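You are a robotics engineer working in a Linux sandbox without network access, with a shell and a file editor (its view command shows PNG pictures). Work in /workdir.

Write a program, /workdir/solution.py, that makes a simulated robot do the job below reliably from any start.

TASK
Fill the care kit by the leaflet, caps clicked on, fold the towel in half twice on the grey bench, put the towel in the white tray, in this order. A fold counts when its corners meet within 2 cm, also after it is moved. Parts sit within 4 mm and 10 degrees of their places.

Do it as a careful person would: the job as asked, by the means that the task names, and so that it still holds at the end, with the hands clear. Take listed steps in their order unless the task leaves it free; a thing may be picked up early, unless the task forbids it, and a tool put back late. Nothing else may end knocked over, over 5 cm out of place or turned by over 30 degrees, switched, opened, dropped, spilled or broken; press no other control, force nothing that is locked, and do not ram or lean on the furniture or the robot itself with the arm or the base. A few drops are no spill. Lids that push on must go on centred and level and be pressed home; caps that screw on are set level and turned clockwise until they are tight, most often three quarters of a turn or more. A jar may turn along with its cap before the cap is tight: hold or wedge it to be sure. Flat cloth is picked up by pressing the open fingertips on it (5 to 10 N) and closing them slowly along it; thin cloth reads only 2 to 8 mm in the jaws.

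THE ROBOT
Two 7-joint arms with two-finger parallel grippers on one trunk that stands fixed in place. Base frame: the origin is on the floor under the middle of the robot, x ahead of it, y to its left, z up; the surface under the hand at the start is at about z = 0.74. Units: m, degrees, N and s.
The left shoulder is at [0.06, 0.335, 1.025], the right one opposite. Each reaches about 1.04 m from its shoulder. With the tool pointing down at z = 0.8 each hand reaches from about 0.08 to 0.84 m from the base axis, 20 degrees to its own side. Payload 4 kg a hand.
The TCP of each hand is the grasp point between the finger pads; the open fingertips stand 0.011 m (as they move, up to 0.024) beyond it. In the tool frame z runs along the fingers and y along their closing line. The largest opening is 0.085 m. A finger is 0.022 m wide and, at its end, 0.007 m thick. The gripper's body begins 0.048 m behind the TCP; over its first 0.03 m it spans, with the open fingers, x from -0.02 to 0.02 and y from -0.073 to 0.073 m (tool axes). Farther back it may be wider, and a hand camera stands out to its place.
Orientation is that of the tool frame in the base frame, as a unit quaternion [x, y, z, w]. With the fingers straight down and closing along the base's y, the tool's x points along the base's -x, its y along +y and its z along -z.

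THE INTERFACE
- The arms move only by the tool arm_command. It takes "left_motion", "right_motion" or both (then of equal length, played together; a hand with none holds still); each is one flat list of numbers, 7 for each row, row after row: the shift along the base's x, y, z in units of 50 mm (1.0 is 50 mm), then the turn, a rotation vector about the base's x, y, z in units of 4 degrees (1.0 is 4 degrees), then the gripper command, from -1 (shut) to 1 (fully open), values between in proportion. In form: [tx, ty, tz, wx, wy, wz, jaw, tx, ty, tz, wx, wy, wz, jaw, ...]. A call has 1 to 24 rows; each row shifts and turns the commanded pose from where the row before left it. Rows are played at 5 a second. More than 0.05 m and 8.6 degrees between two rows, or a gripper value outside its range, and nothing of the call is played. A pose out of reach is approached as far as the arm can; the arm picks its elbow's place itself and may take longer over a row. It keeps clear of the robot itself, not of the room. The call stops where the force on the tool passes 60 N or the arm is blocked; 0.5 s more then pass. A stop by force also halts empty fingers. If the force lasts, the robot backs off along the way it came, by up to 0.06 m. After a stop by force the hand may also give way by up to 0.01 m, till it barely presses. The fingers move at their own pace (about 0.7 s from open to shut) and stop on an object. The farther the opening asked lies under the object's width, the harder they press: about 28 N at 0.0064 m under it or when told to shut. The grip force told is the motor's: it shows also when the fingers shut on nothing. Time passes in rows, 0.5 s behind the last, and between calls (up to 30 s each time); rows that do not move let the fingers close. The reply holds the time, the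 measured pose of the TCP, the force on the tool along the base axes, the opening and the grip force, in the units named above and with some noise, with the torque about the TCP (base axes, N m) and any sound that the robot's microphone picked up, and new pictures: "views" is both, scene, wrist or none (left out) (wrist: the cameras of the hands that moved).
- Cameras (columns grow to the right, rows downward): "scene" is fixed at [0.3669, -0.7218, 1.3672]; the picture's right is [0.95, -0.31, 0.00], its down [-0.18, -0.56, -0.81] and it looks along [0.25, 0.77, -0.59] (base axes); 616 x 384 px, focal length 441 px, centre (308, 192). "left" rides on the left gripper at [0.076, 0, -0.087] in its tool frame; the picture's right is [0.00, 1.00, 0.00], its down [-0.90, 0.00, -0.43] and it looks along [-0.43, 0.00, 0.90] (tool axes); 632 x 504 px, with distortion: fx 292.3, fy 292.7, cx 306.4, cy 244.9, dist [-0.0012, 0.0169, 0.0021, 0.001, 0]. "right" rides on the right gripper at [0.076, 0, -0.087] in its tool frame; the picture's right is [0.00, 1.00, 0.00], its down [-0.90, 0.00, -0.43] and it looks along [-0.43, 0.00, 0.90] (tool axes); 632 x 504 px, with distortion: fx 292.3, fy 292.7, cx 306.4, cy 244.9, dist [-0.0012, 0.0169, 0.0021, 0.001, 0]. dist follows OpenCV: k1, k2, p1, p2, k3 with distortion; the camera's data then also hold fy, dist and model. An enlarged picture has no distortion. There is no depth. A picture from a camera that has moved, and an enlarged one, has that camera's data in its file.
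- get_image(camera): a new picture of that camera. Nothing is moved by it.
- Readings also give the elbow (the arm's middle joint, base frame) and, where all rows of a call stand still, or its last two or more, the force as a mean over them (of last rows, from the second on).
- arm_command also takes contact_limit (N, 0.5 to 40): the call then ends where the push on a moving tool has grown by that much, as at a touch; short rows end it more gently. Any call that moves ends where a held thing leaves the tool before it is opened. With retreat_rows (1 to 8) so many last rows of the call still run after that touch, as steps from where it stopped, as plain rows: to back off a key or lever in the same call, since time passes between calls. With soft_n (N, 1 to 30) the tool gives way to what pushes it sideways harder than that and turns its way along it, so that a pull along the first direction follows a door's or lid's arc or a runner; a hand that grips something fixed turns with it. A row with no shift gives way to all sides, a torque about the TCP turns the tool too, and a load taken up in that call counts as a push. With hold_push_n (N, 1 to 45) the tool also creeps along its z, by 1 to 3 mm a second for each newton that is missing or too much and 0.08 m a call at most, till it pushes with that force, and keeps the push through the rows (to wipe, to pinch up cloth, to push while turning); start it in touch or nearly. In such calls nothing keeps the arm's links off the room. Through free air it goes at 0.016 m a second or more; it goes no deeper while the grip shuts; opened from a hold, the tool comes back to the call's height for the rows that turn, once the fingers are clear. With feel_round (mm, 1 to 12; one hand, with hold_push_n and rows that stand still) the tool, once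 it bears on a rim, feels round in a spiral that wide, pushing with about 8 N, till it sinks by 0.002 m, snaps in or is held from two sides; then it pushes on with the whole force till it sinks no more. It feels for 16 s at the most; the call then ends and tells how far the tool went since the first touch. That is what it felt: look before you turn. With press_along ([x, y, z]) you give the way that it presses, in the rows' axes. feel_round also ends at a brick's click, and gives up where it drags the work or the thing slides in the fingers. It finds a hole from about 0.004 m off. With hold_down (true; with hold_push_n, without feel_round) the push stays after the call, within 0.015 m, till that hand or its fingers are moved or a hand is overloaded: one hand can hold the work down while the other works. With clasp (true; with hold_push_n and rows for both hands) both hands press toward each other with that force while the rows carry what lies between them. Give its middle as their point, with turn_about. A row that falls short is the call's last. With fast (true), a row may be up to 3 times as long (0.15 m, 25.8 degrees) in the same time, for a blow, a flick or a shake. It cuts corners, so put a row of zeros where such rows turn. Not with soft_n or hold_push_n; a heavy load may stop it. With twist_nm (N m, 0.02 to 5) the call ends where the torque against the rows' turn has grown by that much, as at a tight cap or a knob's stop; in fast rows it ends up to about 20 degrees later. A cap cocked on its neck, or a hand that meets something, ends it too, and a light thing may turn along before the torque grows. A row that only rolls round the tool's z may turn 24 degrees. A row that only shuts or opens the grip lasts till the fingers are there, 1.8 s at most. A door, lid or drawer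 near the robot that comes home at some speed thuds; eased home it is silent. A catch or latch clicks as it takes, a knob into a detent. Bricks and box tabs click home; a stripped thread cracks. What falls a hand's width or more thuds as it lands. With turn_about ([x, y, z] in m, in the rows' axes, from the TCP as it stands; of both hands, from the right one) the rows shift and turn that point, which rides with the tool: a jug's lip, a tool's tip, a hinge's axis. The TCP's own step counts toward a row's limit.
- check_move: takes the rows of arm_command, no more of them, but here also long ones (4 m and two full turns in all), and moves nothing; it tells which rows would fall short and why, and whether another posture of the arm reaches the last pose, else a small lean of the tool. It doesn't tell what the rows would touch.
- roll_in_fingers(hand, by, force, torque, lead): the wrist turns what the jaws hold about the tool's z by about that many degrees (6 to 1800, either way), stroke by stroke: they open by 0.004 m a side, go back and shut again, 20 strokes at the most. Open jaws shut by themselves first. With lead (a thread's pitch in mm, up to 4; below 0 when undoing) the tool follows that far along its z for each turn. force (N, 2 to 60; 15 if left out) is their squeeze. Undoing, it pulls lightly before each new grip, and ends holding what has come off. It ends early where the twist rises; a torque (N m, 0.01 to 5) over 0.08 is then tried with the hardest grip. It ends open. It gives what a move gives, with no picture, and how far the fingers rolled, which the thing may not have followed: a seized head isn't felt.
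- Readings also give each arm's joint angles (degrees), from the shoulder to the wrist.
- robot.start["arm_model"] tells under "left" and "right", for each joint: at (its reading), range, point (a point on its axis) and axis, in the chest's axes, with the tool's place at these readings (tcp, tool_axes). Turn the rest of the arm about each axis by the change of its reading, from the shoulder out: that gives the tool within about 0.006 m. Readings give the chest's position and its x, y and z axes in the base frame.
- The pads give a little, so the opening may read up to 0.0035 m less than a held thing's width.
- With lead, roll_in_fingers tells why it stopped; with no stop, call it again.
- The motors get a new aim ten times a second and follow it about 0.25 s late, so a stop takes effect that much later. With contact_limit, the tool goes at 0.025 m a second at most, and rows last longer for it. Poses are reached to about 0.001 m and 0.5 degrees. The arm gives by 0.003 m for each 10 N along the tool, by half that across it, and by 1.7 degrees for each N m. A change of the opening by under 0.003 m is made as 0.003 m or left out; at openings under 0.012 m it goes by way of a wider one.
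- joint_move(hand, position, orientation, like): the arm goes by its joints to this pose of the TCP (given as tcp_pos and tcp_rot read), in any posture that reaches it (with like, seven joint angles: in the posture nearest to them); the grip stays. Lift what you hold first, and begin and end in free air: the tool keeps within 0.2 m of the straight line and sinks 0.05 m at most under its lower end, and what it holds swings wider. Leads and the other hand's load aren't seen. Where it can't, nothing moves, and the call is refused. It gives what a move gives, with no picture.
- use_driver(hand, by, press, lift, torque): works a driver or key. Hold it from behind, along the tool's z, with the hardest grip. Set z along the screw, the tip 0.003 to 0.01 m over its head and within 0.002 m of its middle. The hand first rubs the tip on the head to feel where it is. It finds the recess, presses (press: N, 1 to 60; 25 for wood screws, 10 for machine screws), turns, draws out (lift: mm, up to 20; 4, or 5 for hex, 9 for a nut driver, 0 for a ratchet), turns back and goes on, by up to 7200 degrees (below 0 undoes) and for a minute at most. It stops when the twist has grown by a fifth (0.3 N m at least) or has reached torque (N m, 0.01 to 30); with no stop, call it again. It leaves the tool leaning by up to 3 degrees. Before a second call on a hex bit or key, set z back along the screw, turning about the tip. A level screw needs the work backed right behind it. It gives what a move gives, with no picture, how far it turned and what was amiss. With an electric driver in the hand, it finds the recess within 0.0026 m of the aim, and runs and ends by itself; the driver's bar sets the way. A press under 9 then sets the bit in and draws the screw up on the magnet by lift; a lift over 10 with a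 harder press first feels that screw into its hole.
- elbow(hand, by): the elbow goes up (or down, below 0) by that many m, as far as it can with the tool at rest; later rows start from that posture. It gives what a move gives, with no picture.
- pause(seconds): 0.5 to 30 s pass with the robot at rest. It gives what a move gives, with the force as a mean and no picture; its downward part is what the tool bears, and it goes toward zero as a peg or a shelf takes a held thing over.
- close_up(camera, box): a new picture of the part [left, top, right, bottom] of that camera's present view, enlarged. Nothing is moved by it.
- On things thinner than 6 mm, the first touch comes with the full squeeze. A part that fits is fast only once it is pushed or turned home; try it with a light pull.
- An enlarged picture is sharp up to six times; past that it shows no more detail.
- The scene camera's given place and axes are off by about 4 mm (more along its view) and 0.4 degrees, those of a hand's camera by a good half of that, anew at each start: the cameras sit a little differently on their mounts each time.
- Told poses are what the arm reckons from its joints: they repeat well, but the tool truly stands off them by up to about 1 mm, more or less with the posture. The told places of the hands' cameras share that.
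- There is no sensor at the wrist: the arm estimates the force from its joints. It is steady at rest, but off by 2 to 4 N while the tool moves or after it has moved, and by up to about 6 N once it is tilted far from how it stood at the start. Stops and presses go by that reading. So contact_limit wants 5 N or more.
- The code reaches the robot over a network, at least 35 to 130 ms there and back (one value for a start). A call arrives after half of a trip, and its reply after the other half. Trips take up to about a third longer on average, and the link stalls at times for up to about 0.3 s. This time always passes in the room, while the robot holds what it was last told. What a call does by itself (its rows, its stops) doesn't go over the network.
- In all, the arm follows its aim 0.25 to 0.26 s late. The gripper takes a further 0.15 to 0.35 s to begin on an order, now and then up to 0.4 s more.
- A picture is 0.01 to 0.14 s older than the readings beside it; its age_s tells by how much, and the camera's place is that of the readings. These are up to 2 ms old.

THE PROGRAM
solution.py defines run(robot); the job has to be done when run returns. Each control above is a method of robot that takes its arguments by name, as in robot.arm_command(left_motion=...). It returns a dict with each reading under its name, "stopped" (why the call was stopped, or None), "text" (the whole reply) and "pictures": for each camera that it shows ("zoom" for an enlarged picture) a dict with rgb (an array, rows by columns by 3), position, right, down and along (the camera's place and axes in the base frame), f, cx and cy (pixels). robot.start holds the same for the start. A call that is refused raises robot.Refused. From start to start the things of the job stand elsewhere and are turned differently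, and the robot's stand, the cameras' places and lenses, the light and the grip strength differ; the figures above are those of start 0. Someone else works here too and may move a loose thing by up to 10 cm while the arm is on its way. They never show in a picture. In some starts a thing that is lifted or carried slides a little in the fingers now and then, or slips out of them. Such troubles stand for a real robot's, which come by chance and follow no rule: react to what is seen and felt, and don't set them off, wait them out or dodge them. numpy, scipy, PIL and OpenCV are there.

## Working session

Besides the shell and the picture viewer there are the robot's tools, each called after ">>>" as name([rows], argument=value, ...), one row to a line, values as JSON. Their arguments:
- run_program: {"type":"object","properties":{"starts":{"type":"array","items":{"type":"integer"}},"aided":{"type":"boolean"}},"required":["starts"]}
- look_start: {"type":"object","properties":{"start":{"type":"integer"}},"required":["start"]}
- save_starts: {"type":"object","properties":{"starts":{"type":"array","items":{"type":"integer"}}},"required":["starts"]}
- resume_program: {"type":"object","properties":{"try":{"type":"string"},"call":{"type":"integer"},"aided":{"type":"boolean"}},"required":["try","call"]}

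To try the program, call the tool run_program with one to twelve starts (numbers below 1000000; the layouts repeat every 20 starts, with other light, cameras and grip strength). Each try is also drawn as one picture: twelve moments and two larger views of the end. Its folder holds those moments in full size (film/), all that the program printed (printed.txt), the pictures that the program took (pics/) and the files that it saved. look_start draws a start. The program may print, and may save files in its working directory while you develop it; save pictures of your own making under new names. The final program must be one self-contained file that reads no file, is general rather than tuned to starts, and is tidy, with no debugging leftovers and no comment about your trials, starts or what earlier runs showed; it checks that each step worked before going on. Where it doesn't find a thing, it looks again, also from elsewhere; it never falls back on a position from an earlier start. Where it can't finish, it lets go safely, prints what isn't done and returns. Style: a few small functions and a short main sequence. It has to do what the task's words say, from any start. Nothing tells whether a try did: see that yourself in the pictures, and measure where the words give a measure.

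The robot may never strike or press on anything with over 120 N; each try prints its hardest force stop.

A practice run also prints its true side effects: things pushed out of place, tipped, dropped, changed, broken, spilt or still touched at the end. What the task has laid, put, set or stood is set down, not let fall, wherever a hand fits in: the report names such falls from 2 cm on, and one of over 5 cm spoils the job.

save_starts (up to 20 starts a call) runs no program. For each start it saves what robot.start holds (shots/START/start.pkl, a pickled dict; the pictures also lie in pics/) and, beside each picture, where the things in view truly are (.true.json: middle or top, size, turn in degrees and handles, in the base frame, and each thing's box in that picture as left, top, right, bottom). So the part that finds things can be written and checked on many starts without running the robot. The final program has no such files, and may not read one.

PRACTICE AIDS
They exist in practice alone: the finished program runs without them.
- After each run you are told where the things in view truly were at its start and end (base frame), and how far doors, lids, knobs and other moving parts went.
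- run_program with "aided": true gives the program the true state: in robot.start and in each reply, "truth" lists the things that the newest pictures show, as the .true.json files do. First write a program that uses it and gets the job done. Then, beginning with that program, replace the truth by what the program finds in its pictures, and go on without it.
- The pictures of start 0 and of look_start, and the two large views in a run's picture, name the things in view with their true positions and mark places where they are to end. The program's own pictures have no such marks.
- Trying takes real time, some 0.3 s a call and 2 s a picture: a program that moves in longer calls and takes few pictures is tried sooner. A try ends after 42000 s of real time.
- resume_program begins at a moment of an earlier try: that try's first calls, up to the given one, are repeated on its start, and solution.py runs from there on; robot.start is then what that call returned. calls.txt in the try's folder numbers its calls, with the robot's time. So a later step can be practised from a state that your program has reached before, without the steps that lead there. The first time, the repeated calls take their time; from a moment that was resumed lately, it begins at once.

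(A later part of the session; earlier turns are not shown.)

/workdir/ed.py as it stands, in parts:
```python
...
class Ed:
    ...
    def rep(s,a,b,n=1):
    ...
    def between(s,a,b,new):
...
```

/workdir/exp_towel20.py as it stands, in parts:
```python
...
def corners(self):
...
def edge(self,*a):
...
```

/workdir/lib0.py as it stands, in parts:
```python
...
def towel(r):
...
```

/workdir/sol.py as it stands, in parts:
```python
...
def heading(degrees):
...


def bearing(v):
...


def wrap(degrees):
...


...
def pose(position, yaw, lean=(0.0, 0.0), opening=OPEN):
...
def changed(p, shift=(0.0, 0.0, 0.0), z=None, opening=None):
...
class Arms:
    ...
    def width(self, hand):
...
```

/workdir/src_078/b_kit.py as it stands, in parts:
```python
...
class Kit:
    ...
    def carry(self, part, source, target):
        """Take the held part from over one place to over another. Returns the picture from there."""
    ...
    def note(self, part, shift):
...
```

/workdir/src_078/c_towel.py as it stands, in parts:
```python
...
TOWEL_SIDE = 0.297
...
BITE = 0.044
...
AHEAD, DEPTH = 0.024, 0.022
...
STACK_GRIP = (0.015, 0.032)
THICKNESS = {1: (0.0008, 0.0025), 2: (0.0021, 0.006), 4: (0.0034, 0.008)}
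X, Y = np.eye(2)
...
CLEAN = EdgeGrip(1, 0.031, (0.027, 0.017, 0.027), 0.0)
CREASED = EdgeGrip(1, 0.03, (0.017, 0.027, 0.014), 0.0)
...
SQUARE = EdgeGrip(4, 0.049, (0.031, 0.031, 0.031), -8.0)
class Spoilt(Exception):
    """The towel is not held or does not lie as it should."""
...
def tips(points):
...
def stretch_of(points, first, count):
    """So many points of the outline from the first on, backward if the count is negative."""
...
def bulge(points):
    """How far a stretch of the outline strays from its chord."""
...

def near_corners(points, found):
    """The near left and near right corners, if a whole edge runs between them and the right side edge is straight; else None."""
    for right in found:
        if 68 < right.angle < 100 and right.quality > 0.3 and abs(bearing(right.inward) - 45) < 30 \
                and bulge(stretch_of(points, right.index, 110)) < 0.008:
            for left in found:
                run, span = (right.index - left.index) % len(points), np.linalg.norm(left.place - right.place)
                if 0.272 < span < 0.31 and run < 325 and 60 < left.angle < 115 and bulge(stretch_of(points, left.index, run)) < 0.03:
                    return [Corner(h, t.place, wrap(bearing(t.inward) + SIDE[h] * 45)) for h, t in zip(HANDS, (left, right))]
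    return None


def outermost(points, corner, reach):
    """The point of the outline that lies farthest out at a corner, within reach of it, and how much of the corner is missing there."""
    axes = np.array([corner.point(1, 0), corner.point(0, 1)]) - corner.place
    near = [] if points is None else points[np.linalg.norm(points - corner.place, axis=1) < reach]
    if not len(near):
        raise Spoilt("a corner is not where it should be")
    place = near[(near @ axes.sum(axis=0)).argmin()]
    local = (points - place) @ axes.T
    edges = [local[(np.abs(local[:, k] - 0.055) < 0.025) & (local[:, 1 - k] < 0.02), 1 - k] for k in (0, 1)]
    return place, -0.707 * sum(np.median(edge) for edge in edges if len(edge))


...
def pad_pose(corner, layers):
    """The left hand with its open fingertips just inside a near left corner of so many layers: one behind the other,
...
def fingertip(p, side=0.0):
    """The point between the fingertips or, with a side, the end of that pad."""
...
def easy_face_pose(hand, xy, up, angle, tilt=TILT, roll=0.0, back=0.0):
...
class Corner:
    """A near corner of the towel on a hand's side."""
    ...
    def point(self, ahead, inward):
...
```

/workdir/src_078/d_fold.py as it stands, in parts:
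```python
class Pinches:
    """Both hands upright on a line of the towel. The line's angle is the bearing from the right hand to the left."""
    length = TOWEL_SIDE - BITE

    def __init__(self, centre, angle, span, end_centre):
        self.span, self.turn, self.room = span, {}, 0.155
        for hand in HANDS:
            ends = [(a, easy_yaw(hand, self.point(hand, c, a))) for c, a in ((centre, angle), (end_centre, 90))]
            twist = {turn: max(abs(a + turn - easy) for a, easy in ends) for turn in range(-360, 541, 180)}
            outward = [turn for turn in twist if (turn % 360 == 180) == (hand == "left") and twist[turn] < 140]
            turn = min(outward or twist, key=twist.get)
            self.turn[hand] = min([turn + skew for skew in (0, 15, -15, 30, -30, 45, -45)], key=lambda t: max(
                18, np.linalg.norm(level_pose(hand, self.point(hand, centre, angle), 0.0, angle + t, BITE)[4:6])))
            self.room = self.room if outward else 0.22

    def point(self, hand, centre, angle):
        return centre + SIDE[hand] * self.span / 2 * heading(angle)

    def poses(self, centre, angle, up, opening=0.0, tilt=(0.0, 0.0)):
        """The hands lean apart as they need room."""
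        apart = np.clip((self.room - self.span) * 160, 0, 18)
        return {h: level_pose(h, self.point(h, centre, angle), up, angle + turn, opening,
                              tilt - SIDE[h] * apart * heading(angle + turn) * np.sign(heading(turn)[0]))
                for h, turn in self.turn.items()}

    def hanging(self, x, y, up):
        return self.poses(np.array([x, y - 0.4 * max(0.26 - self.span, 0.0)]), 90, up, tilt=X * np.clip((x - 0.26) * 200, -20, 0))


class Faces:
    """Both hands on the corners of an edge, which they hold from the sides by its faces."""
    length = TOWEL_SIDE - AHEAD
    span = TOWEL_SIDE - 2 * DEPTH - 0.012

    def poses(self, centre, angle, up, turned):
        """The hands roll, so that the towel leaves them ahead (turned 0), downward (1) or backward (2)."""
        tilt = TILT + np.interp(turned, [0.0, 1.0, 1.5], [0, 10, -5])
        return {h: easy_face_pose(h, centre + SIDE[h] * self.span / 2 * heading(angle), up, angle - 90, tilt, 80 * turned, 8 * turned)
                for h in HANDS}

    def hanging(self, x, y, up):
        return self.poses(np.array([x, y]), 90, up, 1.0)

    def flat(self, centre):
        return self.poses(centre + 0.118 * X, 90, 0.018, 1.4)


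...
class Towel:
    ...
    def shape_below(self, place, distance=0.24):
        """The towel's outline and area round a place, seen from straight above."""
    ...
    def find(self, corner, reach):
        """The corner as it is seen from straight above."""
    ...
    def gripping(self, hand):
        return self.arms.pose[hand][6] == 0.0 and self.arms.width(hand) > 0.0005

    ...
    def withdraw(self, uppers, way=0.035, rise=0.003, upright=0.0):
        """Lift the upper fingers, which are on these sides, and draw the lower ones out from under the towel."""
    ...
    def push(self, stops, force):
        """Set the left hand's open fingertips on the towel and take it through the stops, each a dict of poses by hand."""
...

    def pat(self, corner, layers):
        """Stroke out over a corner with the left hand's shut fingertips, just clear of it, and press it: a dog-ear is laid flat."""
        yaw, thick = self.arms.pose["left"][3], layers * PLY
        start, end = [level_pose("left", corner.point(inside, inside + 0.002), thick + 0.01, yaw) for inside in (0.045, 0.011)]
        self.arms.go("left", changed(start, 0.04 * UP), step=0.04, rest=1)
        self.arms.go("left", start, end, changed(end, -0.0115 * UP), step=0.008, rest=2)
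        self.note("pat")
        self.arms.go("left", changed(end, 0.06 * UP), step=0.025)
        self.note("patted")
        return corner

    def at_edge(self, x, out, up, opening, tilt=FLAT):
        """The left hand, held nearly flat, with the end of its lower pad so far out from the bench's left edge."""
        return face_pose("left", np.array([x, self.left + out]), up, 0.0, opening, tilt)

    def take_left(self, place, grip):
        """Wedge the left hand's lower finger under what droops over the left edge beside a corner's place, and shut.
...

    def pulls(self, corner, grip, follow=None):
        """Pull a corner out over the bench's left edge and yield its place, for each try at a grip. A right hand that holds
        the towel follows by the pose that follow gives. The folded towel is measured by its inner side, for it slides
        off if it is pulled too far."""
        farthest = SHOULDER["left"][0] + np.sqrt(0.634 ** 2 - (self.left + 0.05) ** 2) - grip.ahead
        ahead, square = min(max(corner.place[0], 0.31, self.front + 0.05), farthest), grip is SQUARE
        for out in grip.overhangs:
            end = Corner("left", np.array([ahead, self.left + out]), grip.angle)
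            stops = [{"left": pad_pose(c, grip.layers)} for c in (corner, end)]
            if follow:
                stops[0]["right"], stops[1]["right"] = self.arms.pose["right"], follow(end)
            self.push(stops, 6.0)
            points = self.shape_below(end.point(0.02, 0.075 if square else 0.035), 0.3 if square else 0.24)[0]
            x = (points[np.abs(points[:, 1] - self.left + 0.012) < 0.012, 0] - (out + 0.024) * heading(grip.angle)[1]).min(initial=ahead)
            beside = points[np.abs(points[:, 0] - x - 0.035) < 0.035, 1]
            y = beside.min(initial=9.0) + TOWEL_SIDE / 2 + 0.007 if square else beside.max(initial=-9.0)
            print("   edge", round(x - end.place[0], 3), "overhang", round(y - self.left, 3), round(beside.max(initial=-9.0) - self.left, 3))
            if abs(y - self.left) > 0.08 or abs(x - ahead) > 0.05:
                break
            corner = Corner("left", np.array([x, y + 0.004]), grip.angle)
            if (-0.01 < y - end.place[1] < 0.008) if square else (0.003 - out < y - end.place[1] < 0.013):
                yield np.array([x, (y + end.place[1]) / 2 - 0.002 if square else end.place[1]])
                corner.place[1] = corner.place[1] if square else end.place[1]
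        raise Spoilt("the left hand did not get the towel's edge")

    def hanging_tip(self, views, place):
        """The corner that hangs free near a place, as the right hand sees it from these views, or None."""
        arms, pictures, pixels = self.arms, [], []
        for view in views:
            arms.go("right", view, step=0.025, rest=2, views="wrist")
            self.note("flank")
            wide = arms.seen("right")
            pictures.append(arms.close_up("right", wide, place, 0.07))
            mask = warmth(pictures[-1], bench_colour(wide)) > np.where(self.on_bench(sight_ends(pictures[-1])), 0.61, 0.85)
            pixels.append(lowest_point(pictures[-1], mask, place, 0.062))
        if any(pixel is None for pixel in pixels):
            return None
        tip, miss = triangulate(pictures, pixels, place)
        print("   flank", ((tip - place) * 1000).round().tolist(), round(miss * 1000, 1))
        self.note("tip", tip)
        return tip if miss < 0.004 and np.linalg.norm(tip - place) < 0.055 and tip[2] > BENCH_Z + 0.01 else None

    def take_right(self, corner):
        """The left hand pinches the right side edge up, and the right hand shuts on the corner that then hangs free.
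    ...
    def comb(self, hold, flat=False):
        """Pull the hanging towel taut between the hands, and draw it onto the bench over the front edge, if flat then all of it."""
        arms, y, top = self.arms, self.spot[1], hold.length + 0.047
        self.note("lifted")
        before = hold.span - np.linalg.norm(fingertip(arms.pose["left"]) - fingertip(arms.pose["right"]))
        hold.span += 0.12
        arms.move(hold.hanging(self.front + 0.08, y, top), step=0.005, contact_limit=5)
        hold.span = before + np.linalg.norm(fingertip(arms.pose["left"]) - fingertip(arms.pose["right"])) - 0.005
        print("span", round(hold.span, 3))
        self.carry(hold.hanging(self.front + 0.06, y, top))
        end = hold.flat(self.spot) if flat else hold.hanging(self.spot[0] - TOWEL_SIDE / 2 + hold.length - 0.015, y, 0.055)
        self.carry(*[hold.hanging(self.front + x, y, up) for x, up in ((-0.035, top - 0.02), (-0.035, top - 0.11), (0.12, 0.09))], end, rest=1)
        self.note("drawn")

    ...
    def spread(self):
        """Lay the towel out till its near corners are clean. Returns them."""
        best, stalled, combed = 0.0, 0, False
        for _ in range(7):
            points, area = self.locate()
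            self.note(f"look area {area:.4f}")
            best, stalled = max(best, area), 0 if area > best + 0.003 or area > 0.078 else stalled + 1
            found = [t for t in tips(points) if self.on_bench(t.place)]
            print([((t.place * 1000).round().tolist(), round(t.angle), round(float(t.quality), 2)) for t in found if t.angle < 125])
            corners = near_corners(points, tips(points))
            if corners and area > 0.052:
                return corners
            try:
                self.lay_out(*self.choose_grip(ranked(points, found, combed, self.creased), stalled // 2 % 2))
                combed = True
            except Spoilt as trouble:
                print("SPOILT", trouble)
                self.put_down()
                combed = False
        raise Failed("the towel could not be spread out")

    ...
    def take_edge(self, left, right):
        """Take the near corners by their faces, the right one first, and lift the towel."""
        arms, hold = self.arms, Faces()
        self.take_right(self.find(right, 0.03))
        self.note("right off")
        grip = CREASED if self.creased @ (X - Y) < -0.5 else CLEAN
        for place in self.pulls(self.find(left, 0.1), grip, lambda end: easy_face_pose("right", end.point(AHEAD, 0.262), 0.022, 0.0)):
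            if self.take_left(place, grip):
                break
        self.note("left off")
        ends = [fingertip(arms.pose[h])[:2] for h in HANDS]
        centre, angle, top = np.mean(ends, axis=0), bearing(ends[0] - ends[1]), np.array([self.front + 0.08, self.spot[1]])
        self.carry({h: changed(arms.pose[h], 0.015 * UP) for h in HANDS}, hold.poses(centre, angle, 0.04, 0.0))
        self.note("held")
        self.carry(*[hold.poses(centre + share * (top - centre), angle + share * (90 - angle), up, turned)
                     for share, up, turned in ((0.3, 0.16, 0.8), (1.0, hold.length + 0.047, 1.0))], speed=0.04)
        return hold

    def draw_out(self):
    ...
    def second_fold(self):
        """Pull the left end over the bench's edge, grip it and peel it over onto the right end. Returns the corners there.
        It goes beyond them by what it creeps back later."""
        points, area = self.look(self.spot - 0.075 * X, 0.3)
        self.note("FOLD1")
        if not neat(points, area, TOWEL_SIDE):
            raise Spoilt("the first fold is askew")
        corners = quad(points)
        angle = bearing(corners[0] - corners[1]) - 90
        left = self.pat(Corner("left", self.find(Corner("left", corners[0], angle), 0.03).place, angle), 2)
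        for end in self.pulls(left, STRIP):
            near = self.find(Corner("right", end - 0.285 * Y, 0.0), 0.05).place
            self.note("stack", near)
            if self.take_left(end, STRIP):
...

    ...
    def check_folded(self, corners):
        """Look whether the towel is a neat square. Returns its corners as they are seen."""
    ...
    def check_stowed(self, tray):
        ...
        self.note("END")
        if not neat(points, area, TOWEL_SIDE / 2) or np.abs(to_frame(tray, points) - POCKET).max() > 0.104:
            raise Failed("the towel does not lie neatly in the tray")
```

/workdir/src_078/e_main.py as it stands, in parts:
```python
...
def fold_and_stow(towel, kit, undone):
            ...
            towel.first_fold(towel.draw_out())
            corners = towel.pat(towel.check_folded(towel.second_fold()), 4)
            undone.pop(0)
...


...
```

```bash
cd /workdir; cat > /tmp/e1.py <<'E'
from ed import Ed
with Ed('src/c_towel.py') as e:
    e.rep("THICKNESS = {1: (0.0008, 0.0025)","THICKNESS = {1: (0.0011, 0.0025)")
    e.between('def near_corners(points, found):','def outermost(','''def near_corners(points, area):
    """The near left and near right corners, if a whole edge runs between them and the right side edge is straight; else None.
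    Between sharp corners the edge may have a pleat; on a towel that lies flat, the corners may be curled."""
    for right, left in itertools.permutations(tips(points), 2):
        run, span = (right.index - left.index) % len(points), np.linalg.norm(left.place - right.place)
        if area > 0.052 and 66 < right.angle < 100 and right.quality > (0.1 if area > 0.075 else 0.3) \\
                and abs(bearing(right.inward) - 45) < 30 and bulge(stretch_of(points, right.index, 110)) < 0.008 \\
                and 0.272 - 0.07 * min(left.quality, right.quality) < span < 0.31 and run < 325 \\
                and 60 < left.angle < 115 and bulge(stretch_of(points, left.index, run)) < 0.03:
            return [Corner(h, t.place, wrap(bearing(t.inward) + SIDE[h] * 45)) for h, t in zip(HANDS, (left, right))]
    return None


''')
with Ed('src/d_fold.py') as e:
    e.rep('''    length = TOWEL_SIDE - BITE

''','''    length, widest = TOWEL_SIDE - BITE, 0.4

''')
    e.rep('''    length = TOWEL_SIDE - AHEAD
    span = TOWEL_SIDE - 2 * DEPTH - 0.012
''','''    length, widest = TOWEL_SIDE - AHEAD, TOWEL_SIDE - 2 * DEPTH + 0.016

    def __init__(self, span):
        self.span = min(span, TOWEL_SIDE - 2 * DEPTH - 0.012)
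''')
    e.rep("self.arms.width(hand) > 0.0005","self.arms.width(hand) > THICKNESS[1][0]")
    e.between("    def pat(self","    def at_edge(","")
    e.rep("        hold.span += 0.12\n","        hold.span = min(hold.span + 0.12, hold.widest)\n")
    e.between("    def pulls(self","    def hanging_tip(",'''    def pulled_corner(self, end, square):
        """Where a corner lies after it was pulled to a place beyond the left edge, and whether it can be gripped there.
        What droops is out of sight. The folded towel is measured by its inner side, for it slides off if it is pulled too far."""
        ahead, aim = end.place
        points = self.shape_below(end.point(0.02, 0.075 if square else 0.035), 0.3 if square else 0.24)[0]
        x = points[np.abs(points[:, 1] - self.left + 0.012) < 0.012, 0].min(initial=9.0) - (aim - self.left + 0.024) * heading(end.angle)[1]
        x = min(x, max(ahead, x - 0.012))
        beside = points[np.abs(points[:, 0] - x - 0.035) < 0.035, 1]
        y = beside.min(initial=9.0) + TOWEL_SIDE / 2 + 0.007 if square else beside.max(initial=-9.0)
        print("   edge", round(x - ahead, 3), "overhang", round(y - self.left, 3), round(beside.max(initial=-9.0) - self.left, 3))
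        if abs(y - self.left) > 0.08 or abs(x - ahead) > 0.05:
            raise Spoilt("the towel's corner did not come along")
        if square and -0.01 < y - aim < 0.008:
            return np.array([x, (y + aim) / 2 - 0.002]), True
        if not square and self.left + 0.003 < y < aim + 0.013:
            return np.array([x, aim]), True
        return np.array([x, y + 0.004]), False

    def pulls(self, corner, grip):
        """Pull a corner out over the bench's left edge and yield its place, for each try at a grip.
        A right hand that holds the towel follows, with more slack each time."""
        farthest = SHOULDER["left"][0] + np.sqrt(0.634 ** 2 - (self.left + 0.05) ** 2) - grip.ahead
        ahead = min(max(corner.place[0], 0.31, self.front + 0.05), farthest)
        for out, apart in zip(grip.overhangs, (0.262, 0.238, 0.22)):
            end = Corner("left", np.array([ahead, self.left + out]), grip.angle)
            stops = [{"left": pad_pose(c, grip.layers)} for c in (corner, end)]
            if self.gripping("right"):
                stops[0]["right"], stops[1]["right"] = self.arms.pose["right"], easy_face_pose("right", end.point(AHEAD, apart), 0.022, 0.0)
            self.push(stops, 6.0)
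            place, ready = self.pulled_corner(end, grip is SQUARE)
            if ready:
                yield place
            corner = Corner("left", place, grip.angle)
        raise Spoilt("the left hand did not get the towel's edge")

''')
    e.rep('''            corners = near_corners(points, tips(points))
            if corners and area > 0.052:
''','''            corners = near_corners(points, area)
            if corners:
''')
    e.between('''        """Take the near corners by their faces''','''        self.carry({h: changed(arms.pose[h], 0.015 * UP) for h in HANDS}, hold.poses''','''        """Take the near corners by their faces, the right one first, and lift the towel.
        If the left hand gets no grip, the right one draws the towel back from the edge."""
        arms, grip = self.arms, CREASED if self.creased @ (X - Y) < -0.5 else CLEAN
        self.take_right(self.find(right, 0.03))
        self.note("right off")
        back = changed(arms.pose["right"], -0.01 * UP)
        try:
            next(place for place in self.pulls(self.find(left, 0.1), grip) if self.take_left(place, grip))
        except Spoilt:
            self.carry({"right": back}, rest=1)
            self.withdraw({"right": -1.0})
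            raise
        self.note("left off")
        ends = [fingertip(arms.pose[h])[:2] for h in HANDS]
        hold = Faces(np.linalg.norm(ends[0] - ends[1]))
        centre, angle, top = np.mean(ends, axis=0), bearing(ends[0] - ends[1]), np.array([self.front + 0.08, self.spot[1]])
''')
    e.rep('''left = self.pat(Corner("left", self.find(Corner("left", corners[0], angle), 0.03).place, angle), 2)''','''left = Corner("left", self.find(Corner("left", corners[0], angle), 0.03).place, angle)''')
    e.rep("POCKET).max() > 0.104","POCKET).max() > 0.112")
with Ed('src/e_main.py') as e:
    e.rep("towel.pat(towel.check_folded(towel.second_fold()), 4)","towel.check_folded(towel.second_fold())")
E
python3 /tmp/e1.py; git diff 2>/dev/null | head -0; diff src_077/d_fold.py src/d_fold.py | grep -n "second_fold\|left = " ; cat src/b_kit.py
```

```text
146:>         left = Corner("left", self.find(Corner("left", corners[0], angle), 0.03).place, angle)


# ---------------------------------------------------------------- the kit

FLOOR_Z = BENCH_Z + 0.004
RIM_Z = BENCH_Z + 0.022
TRAY_HALF = np.array([0.100, 0.155])
FOAM_EDGE = 0.0422
INSIDE = TRAY_HALF - 0.0025
HOLE_Z = FLOOR_Z + 0.002
POCKET = np.array([0.0, (FOAM_EDGE - INSIDE[1]) / 2])
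CLEAR_Z = FLOOR_Z + 0.108
HOVER_Z = CLEAR_Z + 0.025
JAW_PLAY = 0.014
HUES = {"red": 2, "orange": 28, "yellow": 50, "green": 124, "blue": -141, "purple": -87}


class Part:
    """A round part. Its shape is a list of rings (height, radius, colour up to the next ring), in mm.
    It goes into the foam hole at hole, in the tray's frame, or onto the part named by onto."""

    def __init__(self, name, shape, grip, hole=None, onto=None, seat=0.0):
        self.name, self.onto = name, onto
        self.rings = np.array([ring[:2] for ring in shape]) / 1000
        self.colours = [ring[2] for ring in shape]
        self.mark = next(colour for colour in self.colours if colour in HUES)
        self.height = self.rings[-1, 0]
        self.grip, self.seat = grip / 1000, seat / 1000
        self.width = 2 * self.radius(self.grip)
        self.hole = None if hole is None else np.array(hole) / 1000

    def radius(self, above):
        """The largest radius from a height upward."""
        z, r = self.rings.T
        return max(np.interp(above, z, r), r[z >= above].max(initial=0.0)) if above < self.height else 0.0


def cap_shape(radius, height, colour):
    return [(0, radius, colour), (height - 1.3, radius, colour), (height, radius - 1.3, colour)]


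PARTS = [
    Part("mist bottle", [(0, 15, "white"), (20, 15, "blue"), (46, 15, "white"), (50, 15, "white"), (55, 9.3, "white"),
                         (63, 9, "white"), (64, 6, "white"), (74, 5.6, "white")], 27, hole=(-64, 124.2)),
    Part("blower", [(0, 17.5, "black"), (20, 17.5, "black"), (30, 20.7, "black"), (40, 21, "black"), (50, 18.5, "black"),
                    (58, 12.5, "black"), (63, 6, "red"), (92, 2, "red")], 30, hole=(0, 123.7)),
    Part("dropper", [(0, 11.5, "white"), (20, 11.5, "green"), (38, 11.5, "white"), (40, 11.5, "white"), (44, 6.5, "white"),
                     (50, 6.3, "white"), (53, 3.2, "white"), (60, 1.7, "white")], 22, hole=(64, 123.8)),
    Part("swab tube", [(0, 13, "yellow"), (24, 13, "yellow"), (52, 13, "white"), (62, 13, "white")], 32, hole=(64, 70.3)),
    Part("brush", [(0, 10, "purple"), (34, 10, "purple"), (36, 7.7, "white"), (42.5, 7.5, "white"), (43, 5.7, "black"),
                   (51, 6.4, "black"), (58, 4.2, "black")], 21, hole=(0, 68.3)),
    Part("grease pot", [(0, 16, "white"), (16, 16, "orange"), (25, 16, "white"), (27, 16, "white"), (28, 13.5, "white"),
                        (34, 13.3, "white")], 19, hole=(-64, 70.4)),
    Part("purple cap", cap_shape(10, 26, "purple"), 8, onto="brush", seat=36),
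    Part("orange lid", cap_shape(16.5, 11, "orange"), 2.5, onto="grease pot", seat=28),
    Part("green cap", cap_shape(9, 20, "green"), 5, onto="dropper", seat=44),
    Part("blue cap", cap_shape(12, 24, "blue"), 7, onto="mist bottle", seat=54),
]
PART = {part.name: part for part in PARTS}


def foam_template(yaw, cell):
    """The foam with its holes and a margin round it, as a plan."""
    middle = (FOAM_EDGE + INSIDE[1]) / 2
    xy = to_frame(np.array([0.0, 0.0, yaw]), Plan((0, 0), 0.13, cell, 0.0).points)
    beyond = (np.abs(xy) - [INSIDE[0], INSIDE[1] - middle]).max(axis=-1)
    image = np.where(beyond < 0, 1.0, -1.0) * (beyond < 0.018)
    for part in PARTS:
        if part.hole is not None:
            image[np.linalg.norm(xy - part.hole + [0.0, middle], axis=-1) < part.rings[0, 1]] = 0.0
    return image.astype(np.float32), middle


def tray_edges(tray, camera):
    """The steps from dark to light at the rim and the foam."""
    xs, ys = np.linspace(-0.085, 0.085, 30), np.linspace(-0.14, 0.14, 50)
    foam_z = FLOOR_Z if to_frame(tray, camera)[1] < FOAM_EDGE else RIM_Z
    return ([(side * INSIDE[0], y, RIM_Z, side, 0) for side in (-1, 1) for y in ys]
            + [(x, side * INSIDE[1], RIM_Z, 0, side) for side in (-1, 1) for x in xs]
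            + [(x, FOAM_EDGE, foam_z, 0, -1) for x in xs])


def find_tray(picture):
    """The tray's (x, y, yaw) from its foam and rim, or None."""
    plan = Plan((0.55, -0.2), 0.7, 0.004, RIM_Z)
    rgb = balanced(picture, blur=1.5)
    foam = (np.abs(np.log(rgb[..., 2] / rgb[..., 0]) - 0.17) < 0.13) & (np.abs(rgb[..., 1] - 0.48) < 0.27)
    foam = plan.draw(picture, foam.astype(np.float32) - 0.4) * in_view(picture, project(picture, plan.points))
    guesses = []
    for yaw in range(0, 180, 4):
        template, middle = foam_template(yaw, plan.cell)
        fit = cv2.matchTemplate(foam, template / np.abs(template).sum(), cv2.TM_CCORR)
        index = np.array(np.unravel_index(fit.argmax(), fit.shape)) + len(template) // 2
        guesses += [(fit.max(), (*plan.place(index) - middle * heading(y + 90), y)) for y in (yaw, yaw + 180)]
    fits = [fit_edges(tray_edges, [picture], np.array(tray), np.zeros(6), 0.012) for _, tray in sorted(guesses)[-4:]]
    tray, _, share = max(fits, key=lambda fit: fit[2])
    return tray if share > 0.6 else None


def colour_maps(picture):
    """For each colour's name, how much each pixel looks like it, from 0 to 1."""
    rgb = np.log(balanced(picture, blur=0.6))
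    warm, lime = rgb[..., 0] - rgb[..., 1:].mean(axis=-1), 0.866 * (rgb[..., 1] - rgb[..., 2])
    hue = np.degrees(np.arctan2(lime, warm))
    vivid = np.clip((np.hypot(warm, lime) - 0.15) / 0.1, 0, 1)
    dark = np.clip((-0.75 - rgb.max(axis=-1)) / 0.3, 0, 1)
    maps = {name: vivid * np.exp(-(wrap(hue - own) / 18) ** 4) for name, own in HUES.items()}
    return dict(maps, black=dark, white=(1 - vivid) * (1 - dark))


def likeness(part, picture, feet):
    """For each foot place, how well the part's colours fit there (up to 1), and whether it is in view."""
    if "maps" not in picture:
        picture["maps"] = colour_maps(picture)
    maps = picture["maps"]
    sight = picture["position"] - feet - part.height / 2 * UP
    sight /= np.linalg.norm(sight, axis=1, keepdims=True)
    facing = np.arctan2(sight[:, 1], sight[:, 0])[:, None]

    def seen(colour, z, r, angles):
        turn = facing + np.radians(angles)
        points = feet[:, None] + np.stack([r * np.cos(turn), r * np.sin(turn), np.full(turn.shape, z)], axis=-1)
        return sample(maps[colour], project(picture, points)).mean(axis=1)

    sums = {colour: np.zeros((2, len(feet))) for colour in part.colours}
    rings = np.vstack([part.rings, [part.height, 0.0]])
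    for colour, low, high in zip(part.colours, rings, rings[1:]):
        area = np.maximum((high - low)[0] * np.linalg.norm(sight[:, :2], axis=1) - (high - low)[1] * sight[:, 2], 0.0)
        for share in (0.25, 0.75):
            sums[colour] += [area * seen(colour, *(low + share * (high - low)), [-50, -20, 20, 50]), area]
    score = np.prod([(0.1 + 0.9 * total / (area + 1e-5)) ** (0.5 if colour == "white" else 1)
                     for colour, (total, area) in sums.items()], axis=0)
    z = part.rings[part.colours.index(part.mark), 0]
    around = seen(part.mark, z, part.radius(z) + 0.005, [-90, -45, 0, 45, 90]) * 0.7
    around += seen(part.mark, part.height, part.radius(z) + 0.005, [-135, 135, 180]) * 0.3
    return score * (1 - around), in_view(picture, project(picture, feet + part.height / 2 * UP))


def edge_field(image, soft):
    """Edges as vectors of doubled direction, so that their polarity does not count."""
    image = cv2.GaussianBlur(image.astype(np.float32), (0, 0), 1.5)
    gy, gx = np.gradient(image, axis=(0, 1))
    field = np.stack([(gx * gx - gy * gy).sum(axis=-1), (2 * gx * gy).sum(axis=-1)], axis=-1)
    size = np.sqrt(np.linalg.norm(field, axis=-1, keepdims=True))
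    return field / (size * (size + soft) + 1e-9)


def fit_part(part, picture, foot, axes=((1, 0, 0), (0, 1, 0)), reach=0.006):
    """The foot's place, shifted along two axes till the part's outline lies on the picture's edges,
    and how strong those edges are (up to 1). Of a part that stands in its hole, the foam hides the lower end."""
    turn = np.radians(np.arange(0, 360, 7.5))
    hidden = RIM_Z - HOLE_Z if np.isclose(foot[2], HOLE_Z) else 0.0
    rings = np.array([at_height(r * np.stack([np.cos(turn), np.sin(turn)], axis=1), max(z, hidden)) for z, r in part.rings])
    middle = part.height * 0.6 * UP
    pixel = np.linalg.norm(foot + middle - picture["position"]) / picture["f"] / 3
    for margin in (int(reach / pixel), 5):
        circles = project(picture, foot + rings)
        corner = np.floor(circles.min(axis=(0, 1))) - 4
        size = np.minimum(3 * (np.ceil(circles.max(axis=(0, 1))) + 4 - corner), 900).astype(int)
        drawing = np.zeros((size[1], size[0], 8), np.float32)
        for k, colour in enumerate(part.colours):
            hull = cv2.convexHull(np.round(((circles[k:k + 2].reshape(-1, 2) - corner) * 3 - 0.5) * 16).astype(np.int32))
            drawing[cv2.fillConvexPoly(np.zeros(size[::-1], np.uint8), hull, 1, shift=4) > 0] = np.eye(8)[part.colours.index(colour)]
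        template = edge_field(drawing, 1.0)
        grid = (np.moveaxis(np.indices(size + 2 * margin), 0, -1).transpose(1, 0, 2) - margin + 0.5) / 3 + corner
        fit = cv2.matchTemplate(edge_field(sample(np.sqrt(picture["rgb"].astype(np.float32)), grid), 0.25), template, cv2.TM_CCORR)
        peak = np.array(np.unravel_index(fit.argmax(), fit.shape))
        near = np.linalg.norm(np.moveaxis(np.indices(fit.shape), 0, -1) - peak, axis=-1) < 4
        shift = (np.array(ndimage.center_of_mass(near * np.maximum(fit - 0.85 * fit.max(), 1e-9)))[::-1] - margin) / 3
        slopes = (project(picture, foot + middle + 0.001 * np.array(axes)) - project(picture, foot + middle)) / 0.001
        foot = foot + np.linalg.solve(slopes.T, shift) @ np.array(axes)
    return foot, fit.max() / np.linalg.norm(template, axis=-1).sum()


def find_part(part, pictures, tray, others, place):
    """Where the part stands in or round the tray, clear of the other parts' feet, or in its place if that is known; else None."""
    feet = Plan(tray[:2], 0.29, 0.003, BENCH_Z).points.reshape(-1, 3)
    within = to_frame(tray, feet)
    feet[:, 2] = np.select([(np.abs(within) > TRAY_HALF).any(axis=1), within[:, 1] < FOAM_EDGE], [BENCH_Z, FLOOR_Z], RIM_Z)
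    for foot in others:
        feet = feet[np.linalg.norm(feet[:, :2] - foot[:2], axis=1) > part.width / 2 + 0.008]
    if place is not None:
        feet = np.vstack([feet[np.linalg.norm(feet[:, :2] - place[:2], axis=1) > 0.004], place])
    scores, seen = np.transpose([np.hstack([likeness(part, picture, some) for some in np.array_split(feet, 3)])
                                 for picture in pictures], (1, 0, 2))
    score = np.sort(scores * seen, axis=0)[-2:].mean(axis=0)
    found = []
    for _ in range(3):
        k = score.argmax()
        fits = [fit_part(part, picture, feet[k]) for picture, visible in zip(pictures, seen[:, k]) if visible]
        if fits:
            foot, edges = max(fits, key=lambda fit: fit[1])
            found.append((score[k] * edges ** 2, foot))
        score[np.linalg.norm(feet - feet[k], axis=1) < 0.015] = 0.0
    worth, foot = max(found, key=lambda f: f[0], default=(0.0, None))
    print("  found", part.name, [round(float(f[0]), 3) for f in found])
    return foot if worth > 0.03 else None


def see_part(part, picture, foot, **options):
    """The foot's exact place if the part stands about there, else None."""
    foot, edges = fit_part(part, picture, foot, **options)
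    like = likeness(part, picture, foot[None])[0]
    print("  see", part.name, round(float(edges), 2), round(float(like[0]), 2))
    return foot if edges > 0.25 and like[0] > 0.15 else None


def grip_pose(part, foot, yaw, tilt):
    """The pose that grips a standing part, with the hand tilted toward its camera by tilt degrees."""
    p = pose(foot, yaw, tilt * heading(yaw), part.width + JAW_PLAY)
    low_corner = 0.011 * abs(np.sin(np.radians(tilt)))
    return changed(p, (part.grip + low_corner) * UP - finger_length(part.width) * rotation(p).apply(UP))


def hand_gaps(xy, grip, opening, posts):
    """For each box of a hand turned as in grip: how far above the fingertips it begins, and its level
    distance to each post (x, y, top, radius) when the fingertips stand at xy."""
    half, axes = opening / 2, np.array([-heading(grip[3]), heading(grip[3] + 90)])
    slope = np.sin(np.radians(-grip[4:6] @ axes[0]))
    d = (posts[:, :2] - xy[..., None, :2]) @ axes.T
    for rise, out, *size in ((0.0, 0.0, 0.011, half + 0.008), (0.022, 0.0, 0.014, half + 0.018), (0.036, 0.0, 0.02, half + 0.031),
                             (0.06, 0.0, 0.02, 0.068), (0.078, 0.0, 0.05, 0.068), (0.078, 0.06, 0.05, 0.068)):
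        beyond = np.abs(d - [out + (rise + 0.01) * slope, 0.0]) - size
        yield rise - out * slope - (size[0] - 0.011) * abs(slope), np.linalg.norm(np.maximum(beyond, 0.0), axis=-1) - posts[:, 3]


def low_route(part, hand, grip, source, target, posts):
    """Places for a held part's foot that lead from over source, where the hand's pose is grip,
    to over target as low as the posts allow."""
    plan = Plan((source + target) / 2, np.linalg.norm(source - target) / 2 + 0.03, 0.005, source[2])
    reach = np.linalg.norm(plan.points[..., None, :2] - posts[:, :2], axis=-1) - posts[:, 3] - part.radius(0.0)
    needed = np.max([np.where(gap < 0.009, posts[:, 2] - rise - part.grip, RIM_Z).max(axis=-1, initial=RIM_Z)
                     for rise, gap in [(-part.grip, reach), *hand_gaps(plan.points, grip, part.width, posts)]], axis=0) + 0.01
    length = stretch(hand, grip, at_height(plan.points, needed) - source)
    awkward = (length < ARM_FOLDED) | (length > ARM_REACH)
    corners = plan.points[::2, ::2].reshape(-1, 3)[:, :2]
    heights, costs = [], 0.0
    for end in (source, target):
        cells = tuple(np.moveaxis(np.round(plan.index(np.linspace(end[:2], corners, 50))).astype(int), -1, 0))
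        heights.append(needed[cells].max(axis=0))
        costs += (np.linalg.norm(corners - end[:2], axis=1) + 0.02) * (heights[-1] - FLOOR_Z) + awkward[cells].sum(axis=0)
    k = np.argmin(costs)
    return [at_height(xy, z[k]) for xy, z in zip((source, corners[k], corners[k], target), np.repeat(heights, 2, axis=0))]


class Kit:
    """Fills the kit with the right hand."""

    def __init__(self, arms):
        self.arms, self.hand = arms, "right"
        self.tray = None
        self.loose = {}
        self.placed = {}
        self.clicked = set()
        self.grip, self.offset = None, np.zeros(3)
        self.skews = itertools.cycle([0, 20, -20])

    def go(self, *poses, **options):
        return self.arms.go(self.hand, *[within_reach(self.hand, p) for p in poses], **options)

    def look(self, *poses, **options):
        """Move, and return the hand's picture from there."""
        self.go(*poses, rest=1, views="wrist", **options)
        return self.arms.seen(self.hand)

    def rise(self, z):
        here = self.arms.pose[self.hand]
        if here[2] < z - 0.01:
            self.go(changed(here, z=min(here[2] + 0.04, z)), changed(here, z=z), step=0.03)

    def views_round(self, tray, distance):
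        """Pictures of a place from three sides, then of both ends of the tray from low down."""
        hand, opening = self.hand, self.arms.pose[self.hand][6]
        yaws = easy_yaw(hand, tray) + np.array([-95, 0, 95]) + next(self.skews)
        if self.arms.pose[hand][3] > yaws[1]:
            yaws = yaws[::-1]
        poses = [view_pose(at_height(from_frame(tray, [0.0, y]), RIM_Z), distance, yaw, lean, 16, opening)
                 for yaw, y, lean in zip(yaws, (0.0, -0.04, 0.0), (-10, -4, -10))]
        poses += [pose(at_height(from_frame(tray, [0.0, y]), HOVER_Z + distance - 0.3), yaw, opening=opening)
                  for yaw, y in ((yaws[2], -0.1), (yaws[2], 0.1), (yaws[1], 0.1))]
        self.rise(CLEAR_Z + 0.1)
        for p in poses:
            self.look(p, step=0.05)
            yield self.arms.reply["pictures"][hand]

    def survey_tray(self):
        """Find the tray, and measure it and the camera's mounting in pictures from all round it."""
        pictures = list(self.arms.reply.get("pictures", {}).values())[::-1]
        searches = [np.array([x, y, 0.0]) for x, y in ((0.5, -0.3), (0.45, 0.0), (0.45, -0.55))]
        for _ in range(6):
            found = next((tray for tray in map(find_tray, pictures) if tray is not None), None)
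            guess = self.tray if found is None else found
            if guess is None and not searches:
                break
            pictures = list(self.views_round(searches.pop(0), 0.42) if guess is None else self.views_round(guess, 0.32))
            self.tray = None
            if guess is not None:
                tray, mount, share = fit_edges(tray_edges, pictures, guess, self.arms.mount[self.hand], 0.012)
                print("survey", tray.round(4).tolist(), (mount * 1000).round(1), round(share, 2))
                if share > 0.7:
                    self.tray, self.arms.mount[self.hand] = tray, mount
                    return [remounted(picture, mount) for picture in pictures]
        raise Failed("the tray was not found")

    def survey(self):
        """Find the tray and every part that is not yet in its place."""
        pictures = self.survey_tray()
        self.loose = {}
        for part in sorted(PARTS, key=lambda p: (p.name != "orange lid", p.onto is not None)):
            if part.name not in self.placed:
                place = self.place_of(part) if part.onto in (None, *self.placed) else None
                foot = find_part(part, pictures, self.tray, self.feet().values(), place)
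                if foot is not None:
                    self.loose[part.name] = foot

    def feet(self):
        return dict(self.loose, **{name: at_height(from_frame(self.tray, p), p[2]) for name, p in self.placed.items()})

    def place_of(self, part):
        if part.onto:
            return self.feet()[part.onto] + part.seat * UP
        return at_height(from_frame(self.tray, part.hole), HOLE_Z)

    def follow_tray(self, picture):
        """Measure the tray anew. False if it is no longer where it was."""
        tray, _, share = fit_edges(tray_edges, [picture], self.tray, np.zeros(6), 0.005)
        print("  tray", ((tray - self.tray) * [1000, 1000, 1]).round(1), round(share, 2))
        if share > 0.5:
            self.tray = tray
        return share > 0.5

    def locate_tray(self):
        """Where the tray stands now. The hand comes back to where it waits."""
        waiting = self.arms.pose[self.hand]
        view = view_pose(at_height(self.tray, RIM_Z), 0.36, easy_yaw(self.hand, self.tray), -4, 16)
        if not self.follow_tray(self.look(view, step=0.05)):
            self.survey_tray()
            self.rise(waiting[2])
        self.go(waiting, step=0.05)
        return self.tray

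    def posts(self, *without):
        """The parts as upright posts: x, y, top and radius."""
        return np.array([(*foot[:2], foot[2] + z, PART[name].radius(z - 0.005))
                         for name, foot in self.feet().items() if name not in without
                         for z in np.arange(PART[name].height, 0.0, -0.005)]).reshape(-1, 4)

    def choose_grip(self, part, source, target):
        """The yaw and tilt that reach both places and keep the hand clearest of the walls and the other parts."""
        wall = [(x, y) for x in np.linspace(-1, 1, 41) for y in (-1, 1, FOAM_EDGE / INSIDE[1])]
        wall += [(x, y) for x in (-1, 1) for y in np.linspace(-1, 1, 61)]
        posts = np.vstack([self.posts(part.name, part.onto), [(*xy, RIM_Z - 0.003, 0.0) for xy in from_frame(self.tray, wall * INSIDE)]])
        way = np.linspace(0.0, target - source, 6)
        way = np.vstack([way, way + 0.08 * UP])
        choices = []
        for yaw in easy_yaw(self.hand, source) + np.arange(-120, 121, 4.0):
            for tilt in sorted(range(-21, 22, 3), key=abs):
                grip = grip_pose(part, source, yaw, tilt)
                length = stretch(self.hand, grip, way)
                strain = max(ARM_FOLDED + 0.006 - length.min(), length.max() + 0.004 - ARM_REACH, 0.0)
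                if strain == 0.0:
                    break
            gap = min(gap[posts[:, 2] > foot[2] + part.grip + rise - 0.003].min(initial=0.012)
                      for foot in (source, target) for rise, gap in hand_gaps(foot, grip, grip[6], posts))
            choices.append((gap - 10 * strain - 3e-4 * abs(tilt) - 1e-5 * abs(yaw - self.arms.pose[self.hand][3]), yaw, tilt))
        print("  grip", np.round(max(choices), 4).tolist())
        return max(choices)[1:]

    def holds(self, part):
        return abs(self.arms.width(self.hand) - part.width) < 0.004

    def holding(self, foot):
        """The pose that has the held part's foot at a place."""
        return np.r_[foot - rotation(self.grip).apply(self.offset), self.grip[3:]]

    def pick(self, part, foot, turn):
        """Go down to a part that was seen from above, look at it again between the fingers, and grip it. Returns its place."""
        if foot is None:
            return None
        grip = grip_pose(part, foot, *turn)
        self.go(changed(grip, 0.05 * UP), step=0.03)
        picture = self.look(grip, step=0.01, contact_limit=10)
        foot = None if self.arms.reply["stopped"] else see_part(part, picture, foot, reach=0.004)
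        if foot is None:
            return None
        self.grip = changed(grip, opening=part.width - 0.007)
        self.go(self.grip)
        self.offset = rotation(grip).inv().apply(foot - self.arms.position(self.hand)) * [1, 0, 1]
        return foot if self.holds(part) else None

    def carry(self, part, source, target):
        """Take the held part from over one place to over another. Returns the picture from there."""
        route = low_route(part, self.hand, self.holding(source), source, target, self.posts(part.name))
        print("  route", [round(float(p[2] - FLOOR_Z), 3) for p in route[1:3]])
        return self.look(*map(self.holding, route), step=0.02)

    def aim(self, part, picture):
        """Where the held part's foot has to go, by the picture from just over its place; None if
        the part is askew in the fingers or the place is not there."""
        turn = rotation(self.arms.pose[self.hand])
        held = self.arms.position(self.hand) + turn.apply(self.offset)
        seen = see_part(part, picture, held, axes=(turn.apply([0, 1, 0]), UP), reach=0.01)
        if seen is None or not self.follow_tray(picture):
            return None
        target = self.place_of(part)
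        if part.onto:
            base = see_part(PART[part.onto], picture, self.feet()[part.onto], reach=0.003)
            target = target if base is None else base + part.seat * UP
        print("  aim", (turn.inv().apply([seen - held, target - self.place_of(part)]) * 1000).round(1).tolist())
        self.note(part, target - seen)
        return target - (seen - held) * [1, 1, seen[2] < held[2] - 0.003]

    def note(self, part, shift):
        pass

    def lower(self, goal, force, step=0.004):
        """Go down to a touch. Returns how far above the goal that was."""
        self.go(changed(goal, -0.006 * UP), step=step, contact_limit=force)
        return self.arms.position(self.hand)[2] - goal[2]

    def put(self, part, target):
        """Lower the held part into its hole, or onto its neck till it clicks."""
        arms, goal, snaps = self.arms, self.holding(target), self.arms.snaps
        self.go(changed(goal, z=arms.pose[self.hand][2]))
        above = self.lower(goal, 7)
        print("  above", round(above, 4))
        if above > 0.006 and arms.snaps == snaps:
            self.go(arms.pose[self.hand], rest=2, hold_push_n=8, feel_round=4, press_along=[0.0, 0.0, -1.0])
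            arms.sync(self.hand)
            print("  felt")
        if part.onto and arms.snaps == snaps:
            self.lower(changed(arms.pose[self.hand], z=goal[2] - 0.008), 15, 0.002)
        if arms.snaps > snaps:
            self.clicked.add(part.name)

    def release(self, part):
        """Let go and go up. Returns the picture from there."""
        self.go(changed(self.arms.pose[self.hand], opening=part.width + JAW_PLAY))
        here = self.arms.pose[self.hand]
        return self.look(changed(here, 0.04 * UP), changed(here, z=HOVER_Z), step=0.03)

    def press(self, part):
        """Press a cap with the shut fingertips till it clicks. Returns the picture from over it."""
        arms, snaps = self.arms, self.arms.snaps
        top = within_reach(self.hand, pose(self.place_of(part) + (part.height + finger_length(0.0)) * UP, arms.pose[self.hand][3], opening=0.0))
        top[:2] -= finger_length(0.0) * rotation(top).apply(UP)[:2]
        self.go(changed(top, z=HOVER_Z), rest=1)
        self.go(changed(top, 0.015 * UP), step=0.02)
        for force in (30, 40):
            self.lower(changed(top, -0.025 * UP), force, 0.003)
            if arms.snaps > snaps:
                self.clicked.add(part.name)
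                break
        self.rise(HOVER_Z)
        return self.look(changed(top, z=HOVER_Z, opening=OPEN))

    def seated(self, part, picture, pressed=False):
        """Whether the picture shows the part in its place. A cap that is there but has not clicked is pressed."""
        self.follow_tray(picture)
        foot = see_part(part, picture, self.place_of(part))
        if foot is None or np.linalg.norm(foot - self.place_of(part)) > 0.004:
            return False
        if part.onto and part.name not in self.clicked:
            return not pressed and self.seated(part, self.press(part), True)
        self.placed[part.name] = np.r_[to_frame(self.tray, foot), foot[2]]
        self.loose.pop(part.name, None)
        return True

    def fit(self, part):
        """One try at bringing a part to its place, checked by eye."""
        source = self.loose[part.name]
        turn = self.choose_grip(part, source, self.place_of(part))
        self.rise(HOVER_Z)
        picture = self.look(changed(grip_pose(part, source, *turn), z=HOVER_Z), step=0.05)
        if np.linalg.norm(source - self.place_of(part)) < 0.004 and self.seated(part, picture):
            return True
        source = self.pick(part, see_part(part, picture, source), turn)
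        if source is None:
            self.release(part)
            return False
        picture = self.carry(part, source, self.place_of(part))
        target = self.aim(part, picture) if self.holds(part) else None
        if target is None:
            if self.holds(part):
                self.carry(part, self.place_of(part), source)
                self.lower(self.holding(source), 7)
            self.release(part)
            return False
        del self.loose[part.name]
        self.put(part, target)
        return self.seated(part, self.release(part))

    def put_down(self):
        """Set down what the hand may hold, and go up."""
        here = self.arms.pose[self.hand]
        if self.arms.width(self.hand) > here[6] + 0.002:
            self.lower(changed(here, z=BENCH_Z + 0.025), 7)
            self.go(changed(self.arms.pose[self.hand], opening=self.arms.width(self.hand) + JAW_PLAY))
        self.rise(HOVER_Z)

    def fill(self):
        self.survey()
        for part in PARTS:
            for _ in range(4):
                print(part.name)
                if part.name in self.loose and self.fit(part):
                    break
                self.survey()
            else:
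                raise Failed(f"the {part.name} is not in its place")
```

```bash
cd /workdir; python3 - <<'E'
import glob,cv2,numpy as np
rows=[]
for d in ['070_start329','061_start267','061_start276','060_start244']:
    f=sorted(glob.glob(f'runs/{d}/pics/*_right.png'))[-6:]
    print(d,len(f),f[0] if f else '')
    rows.append(np.hstack([cv2.resize(cv2.imread(x)[:380,60:580],(520,380)) for x in (f[0],f[3],f[4])]))
cv2.imwrite('viz/a.png',np.vstack(rows))
E
for d in 070_start329 061_start267 061_start276 060_start244; do grep -n "Not done" runs/$d/log.txt | cut -c1-200; done; cat kd.py | head -60
```

```text
070_start329 6 runs/070_start329/pics/095_right.png
061_start267 6 runs/061_start267/pics/079_right.png
061_start276 6 runs/061_start276/pics/094_right.png
060_start244 6 runs/060_start244/pics/165_right.png
98:Not done: fill the kit, fold the towel twice, put the towel in the tray (the brush is not in its place).
78:Not done: fill the kit, fold the towel twice, put the towel in the tray (the blower is not in its place).
99:Not done: fill the kit, fold the towel twice, put the towel in the tray (the brush is not in its place).
147:Not done: fill the kit, fold the towel twice, put the towel in the tray (the orange lid is not in its place).
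import json,glob,numpy as np,dev
NAMES={'dropper':'anti-fog dropper','blower':'black dust blower','mist bottle':'lens mist bottle','swab tube':'yellow swab tube','brush':'purple lens brush','grease pot':'seal grease pot','purple cap':'purple brush cap','orange lid':'orange grease lid','green cap':'green dropper cap','blue cap':'blue mist cap'}
def data(run):
    fs=sorted(glob.glob(run+'/pics/*_right.png'))[1:]
    M=[json.loads(l) for l in open(run+'/meta.jsonl') if l.strip()]
    assert len(fs)==len(M),(len(fs),len(M))
    for f,m in zip(fs,M):
        T={t['name']:t for t in m['truth'] if 'centre' in t}
        m['foot']={n:np.array([*T[k]['centre'][:2],T[k]['foot_top_z'][0]]) for n,k in NAMES.items() if k in T}
        m['tray']=np.array([*T['white tray']['centre'][:2],T['white tray']['yaw']]) if 'white tray' in T else None
        m['file']=f
    return M
```

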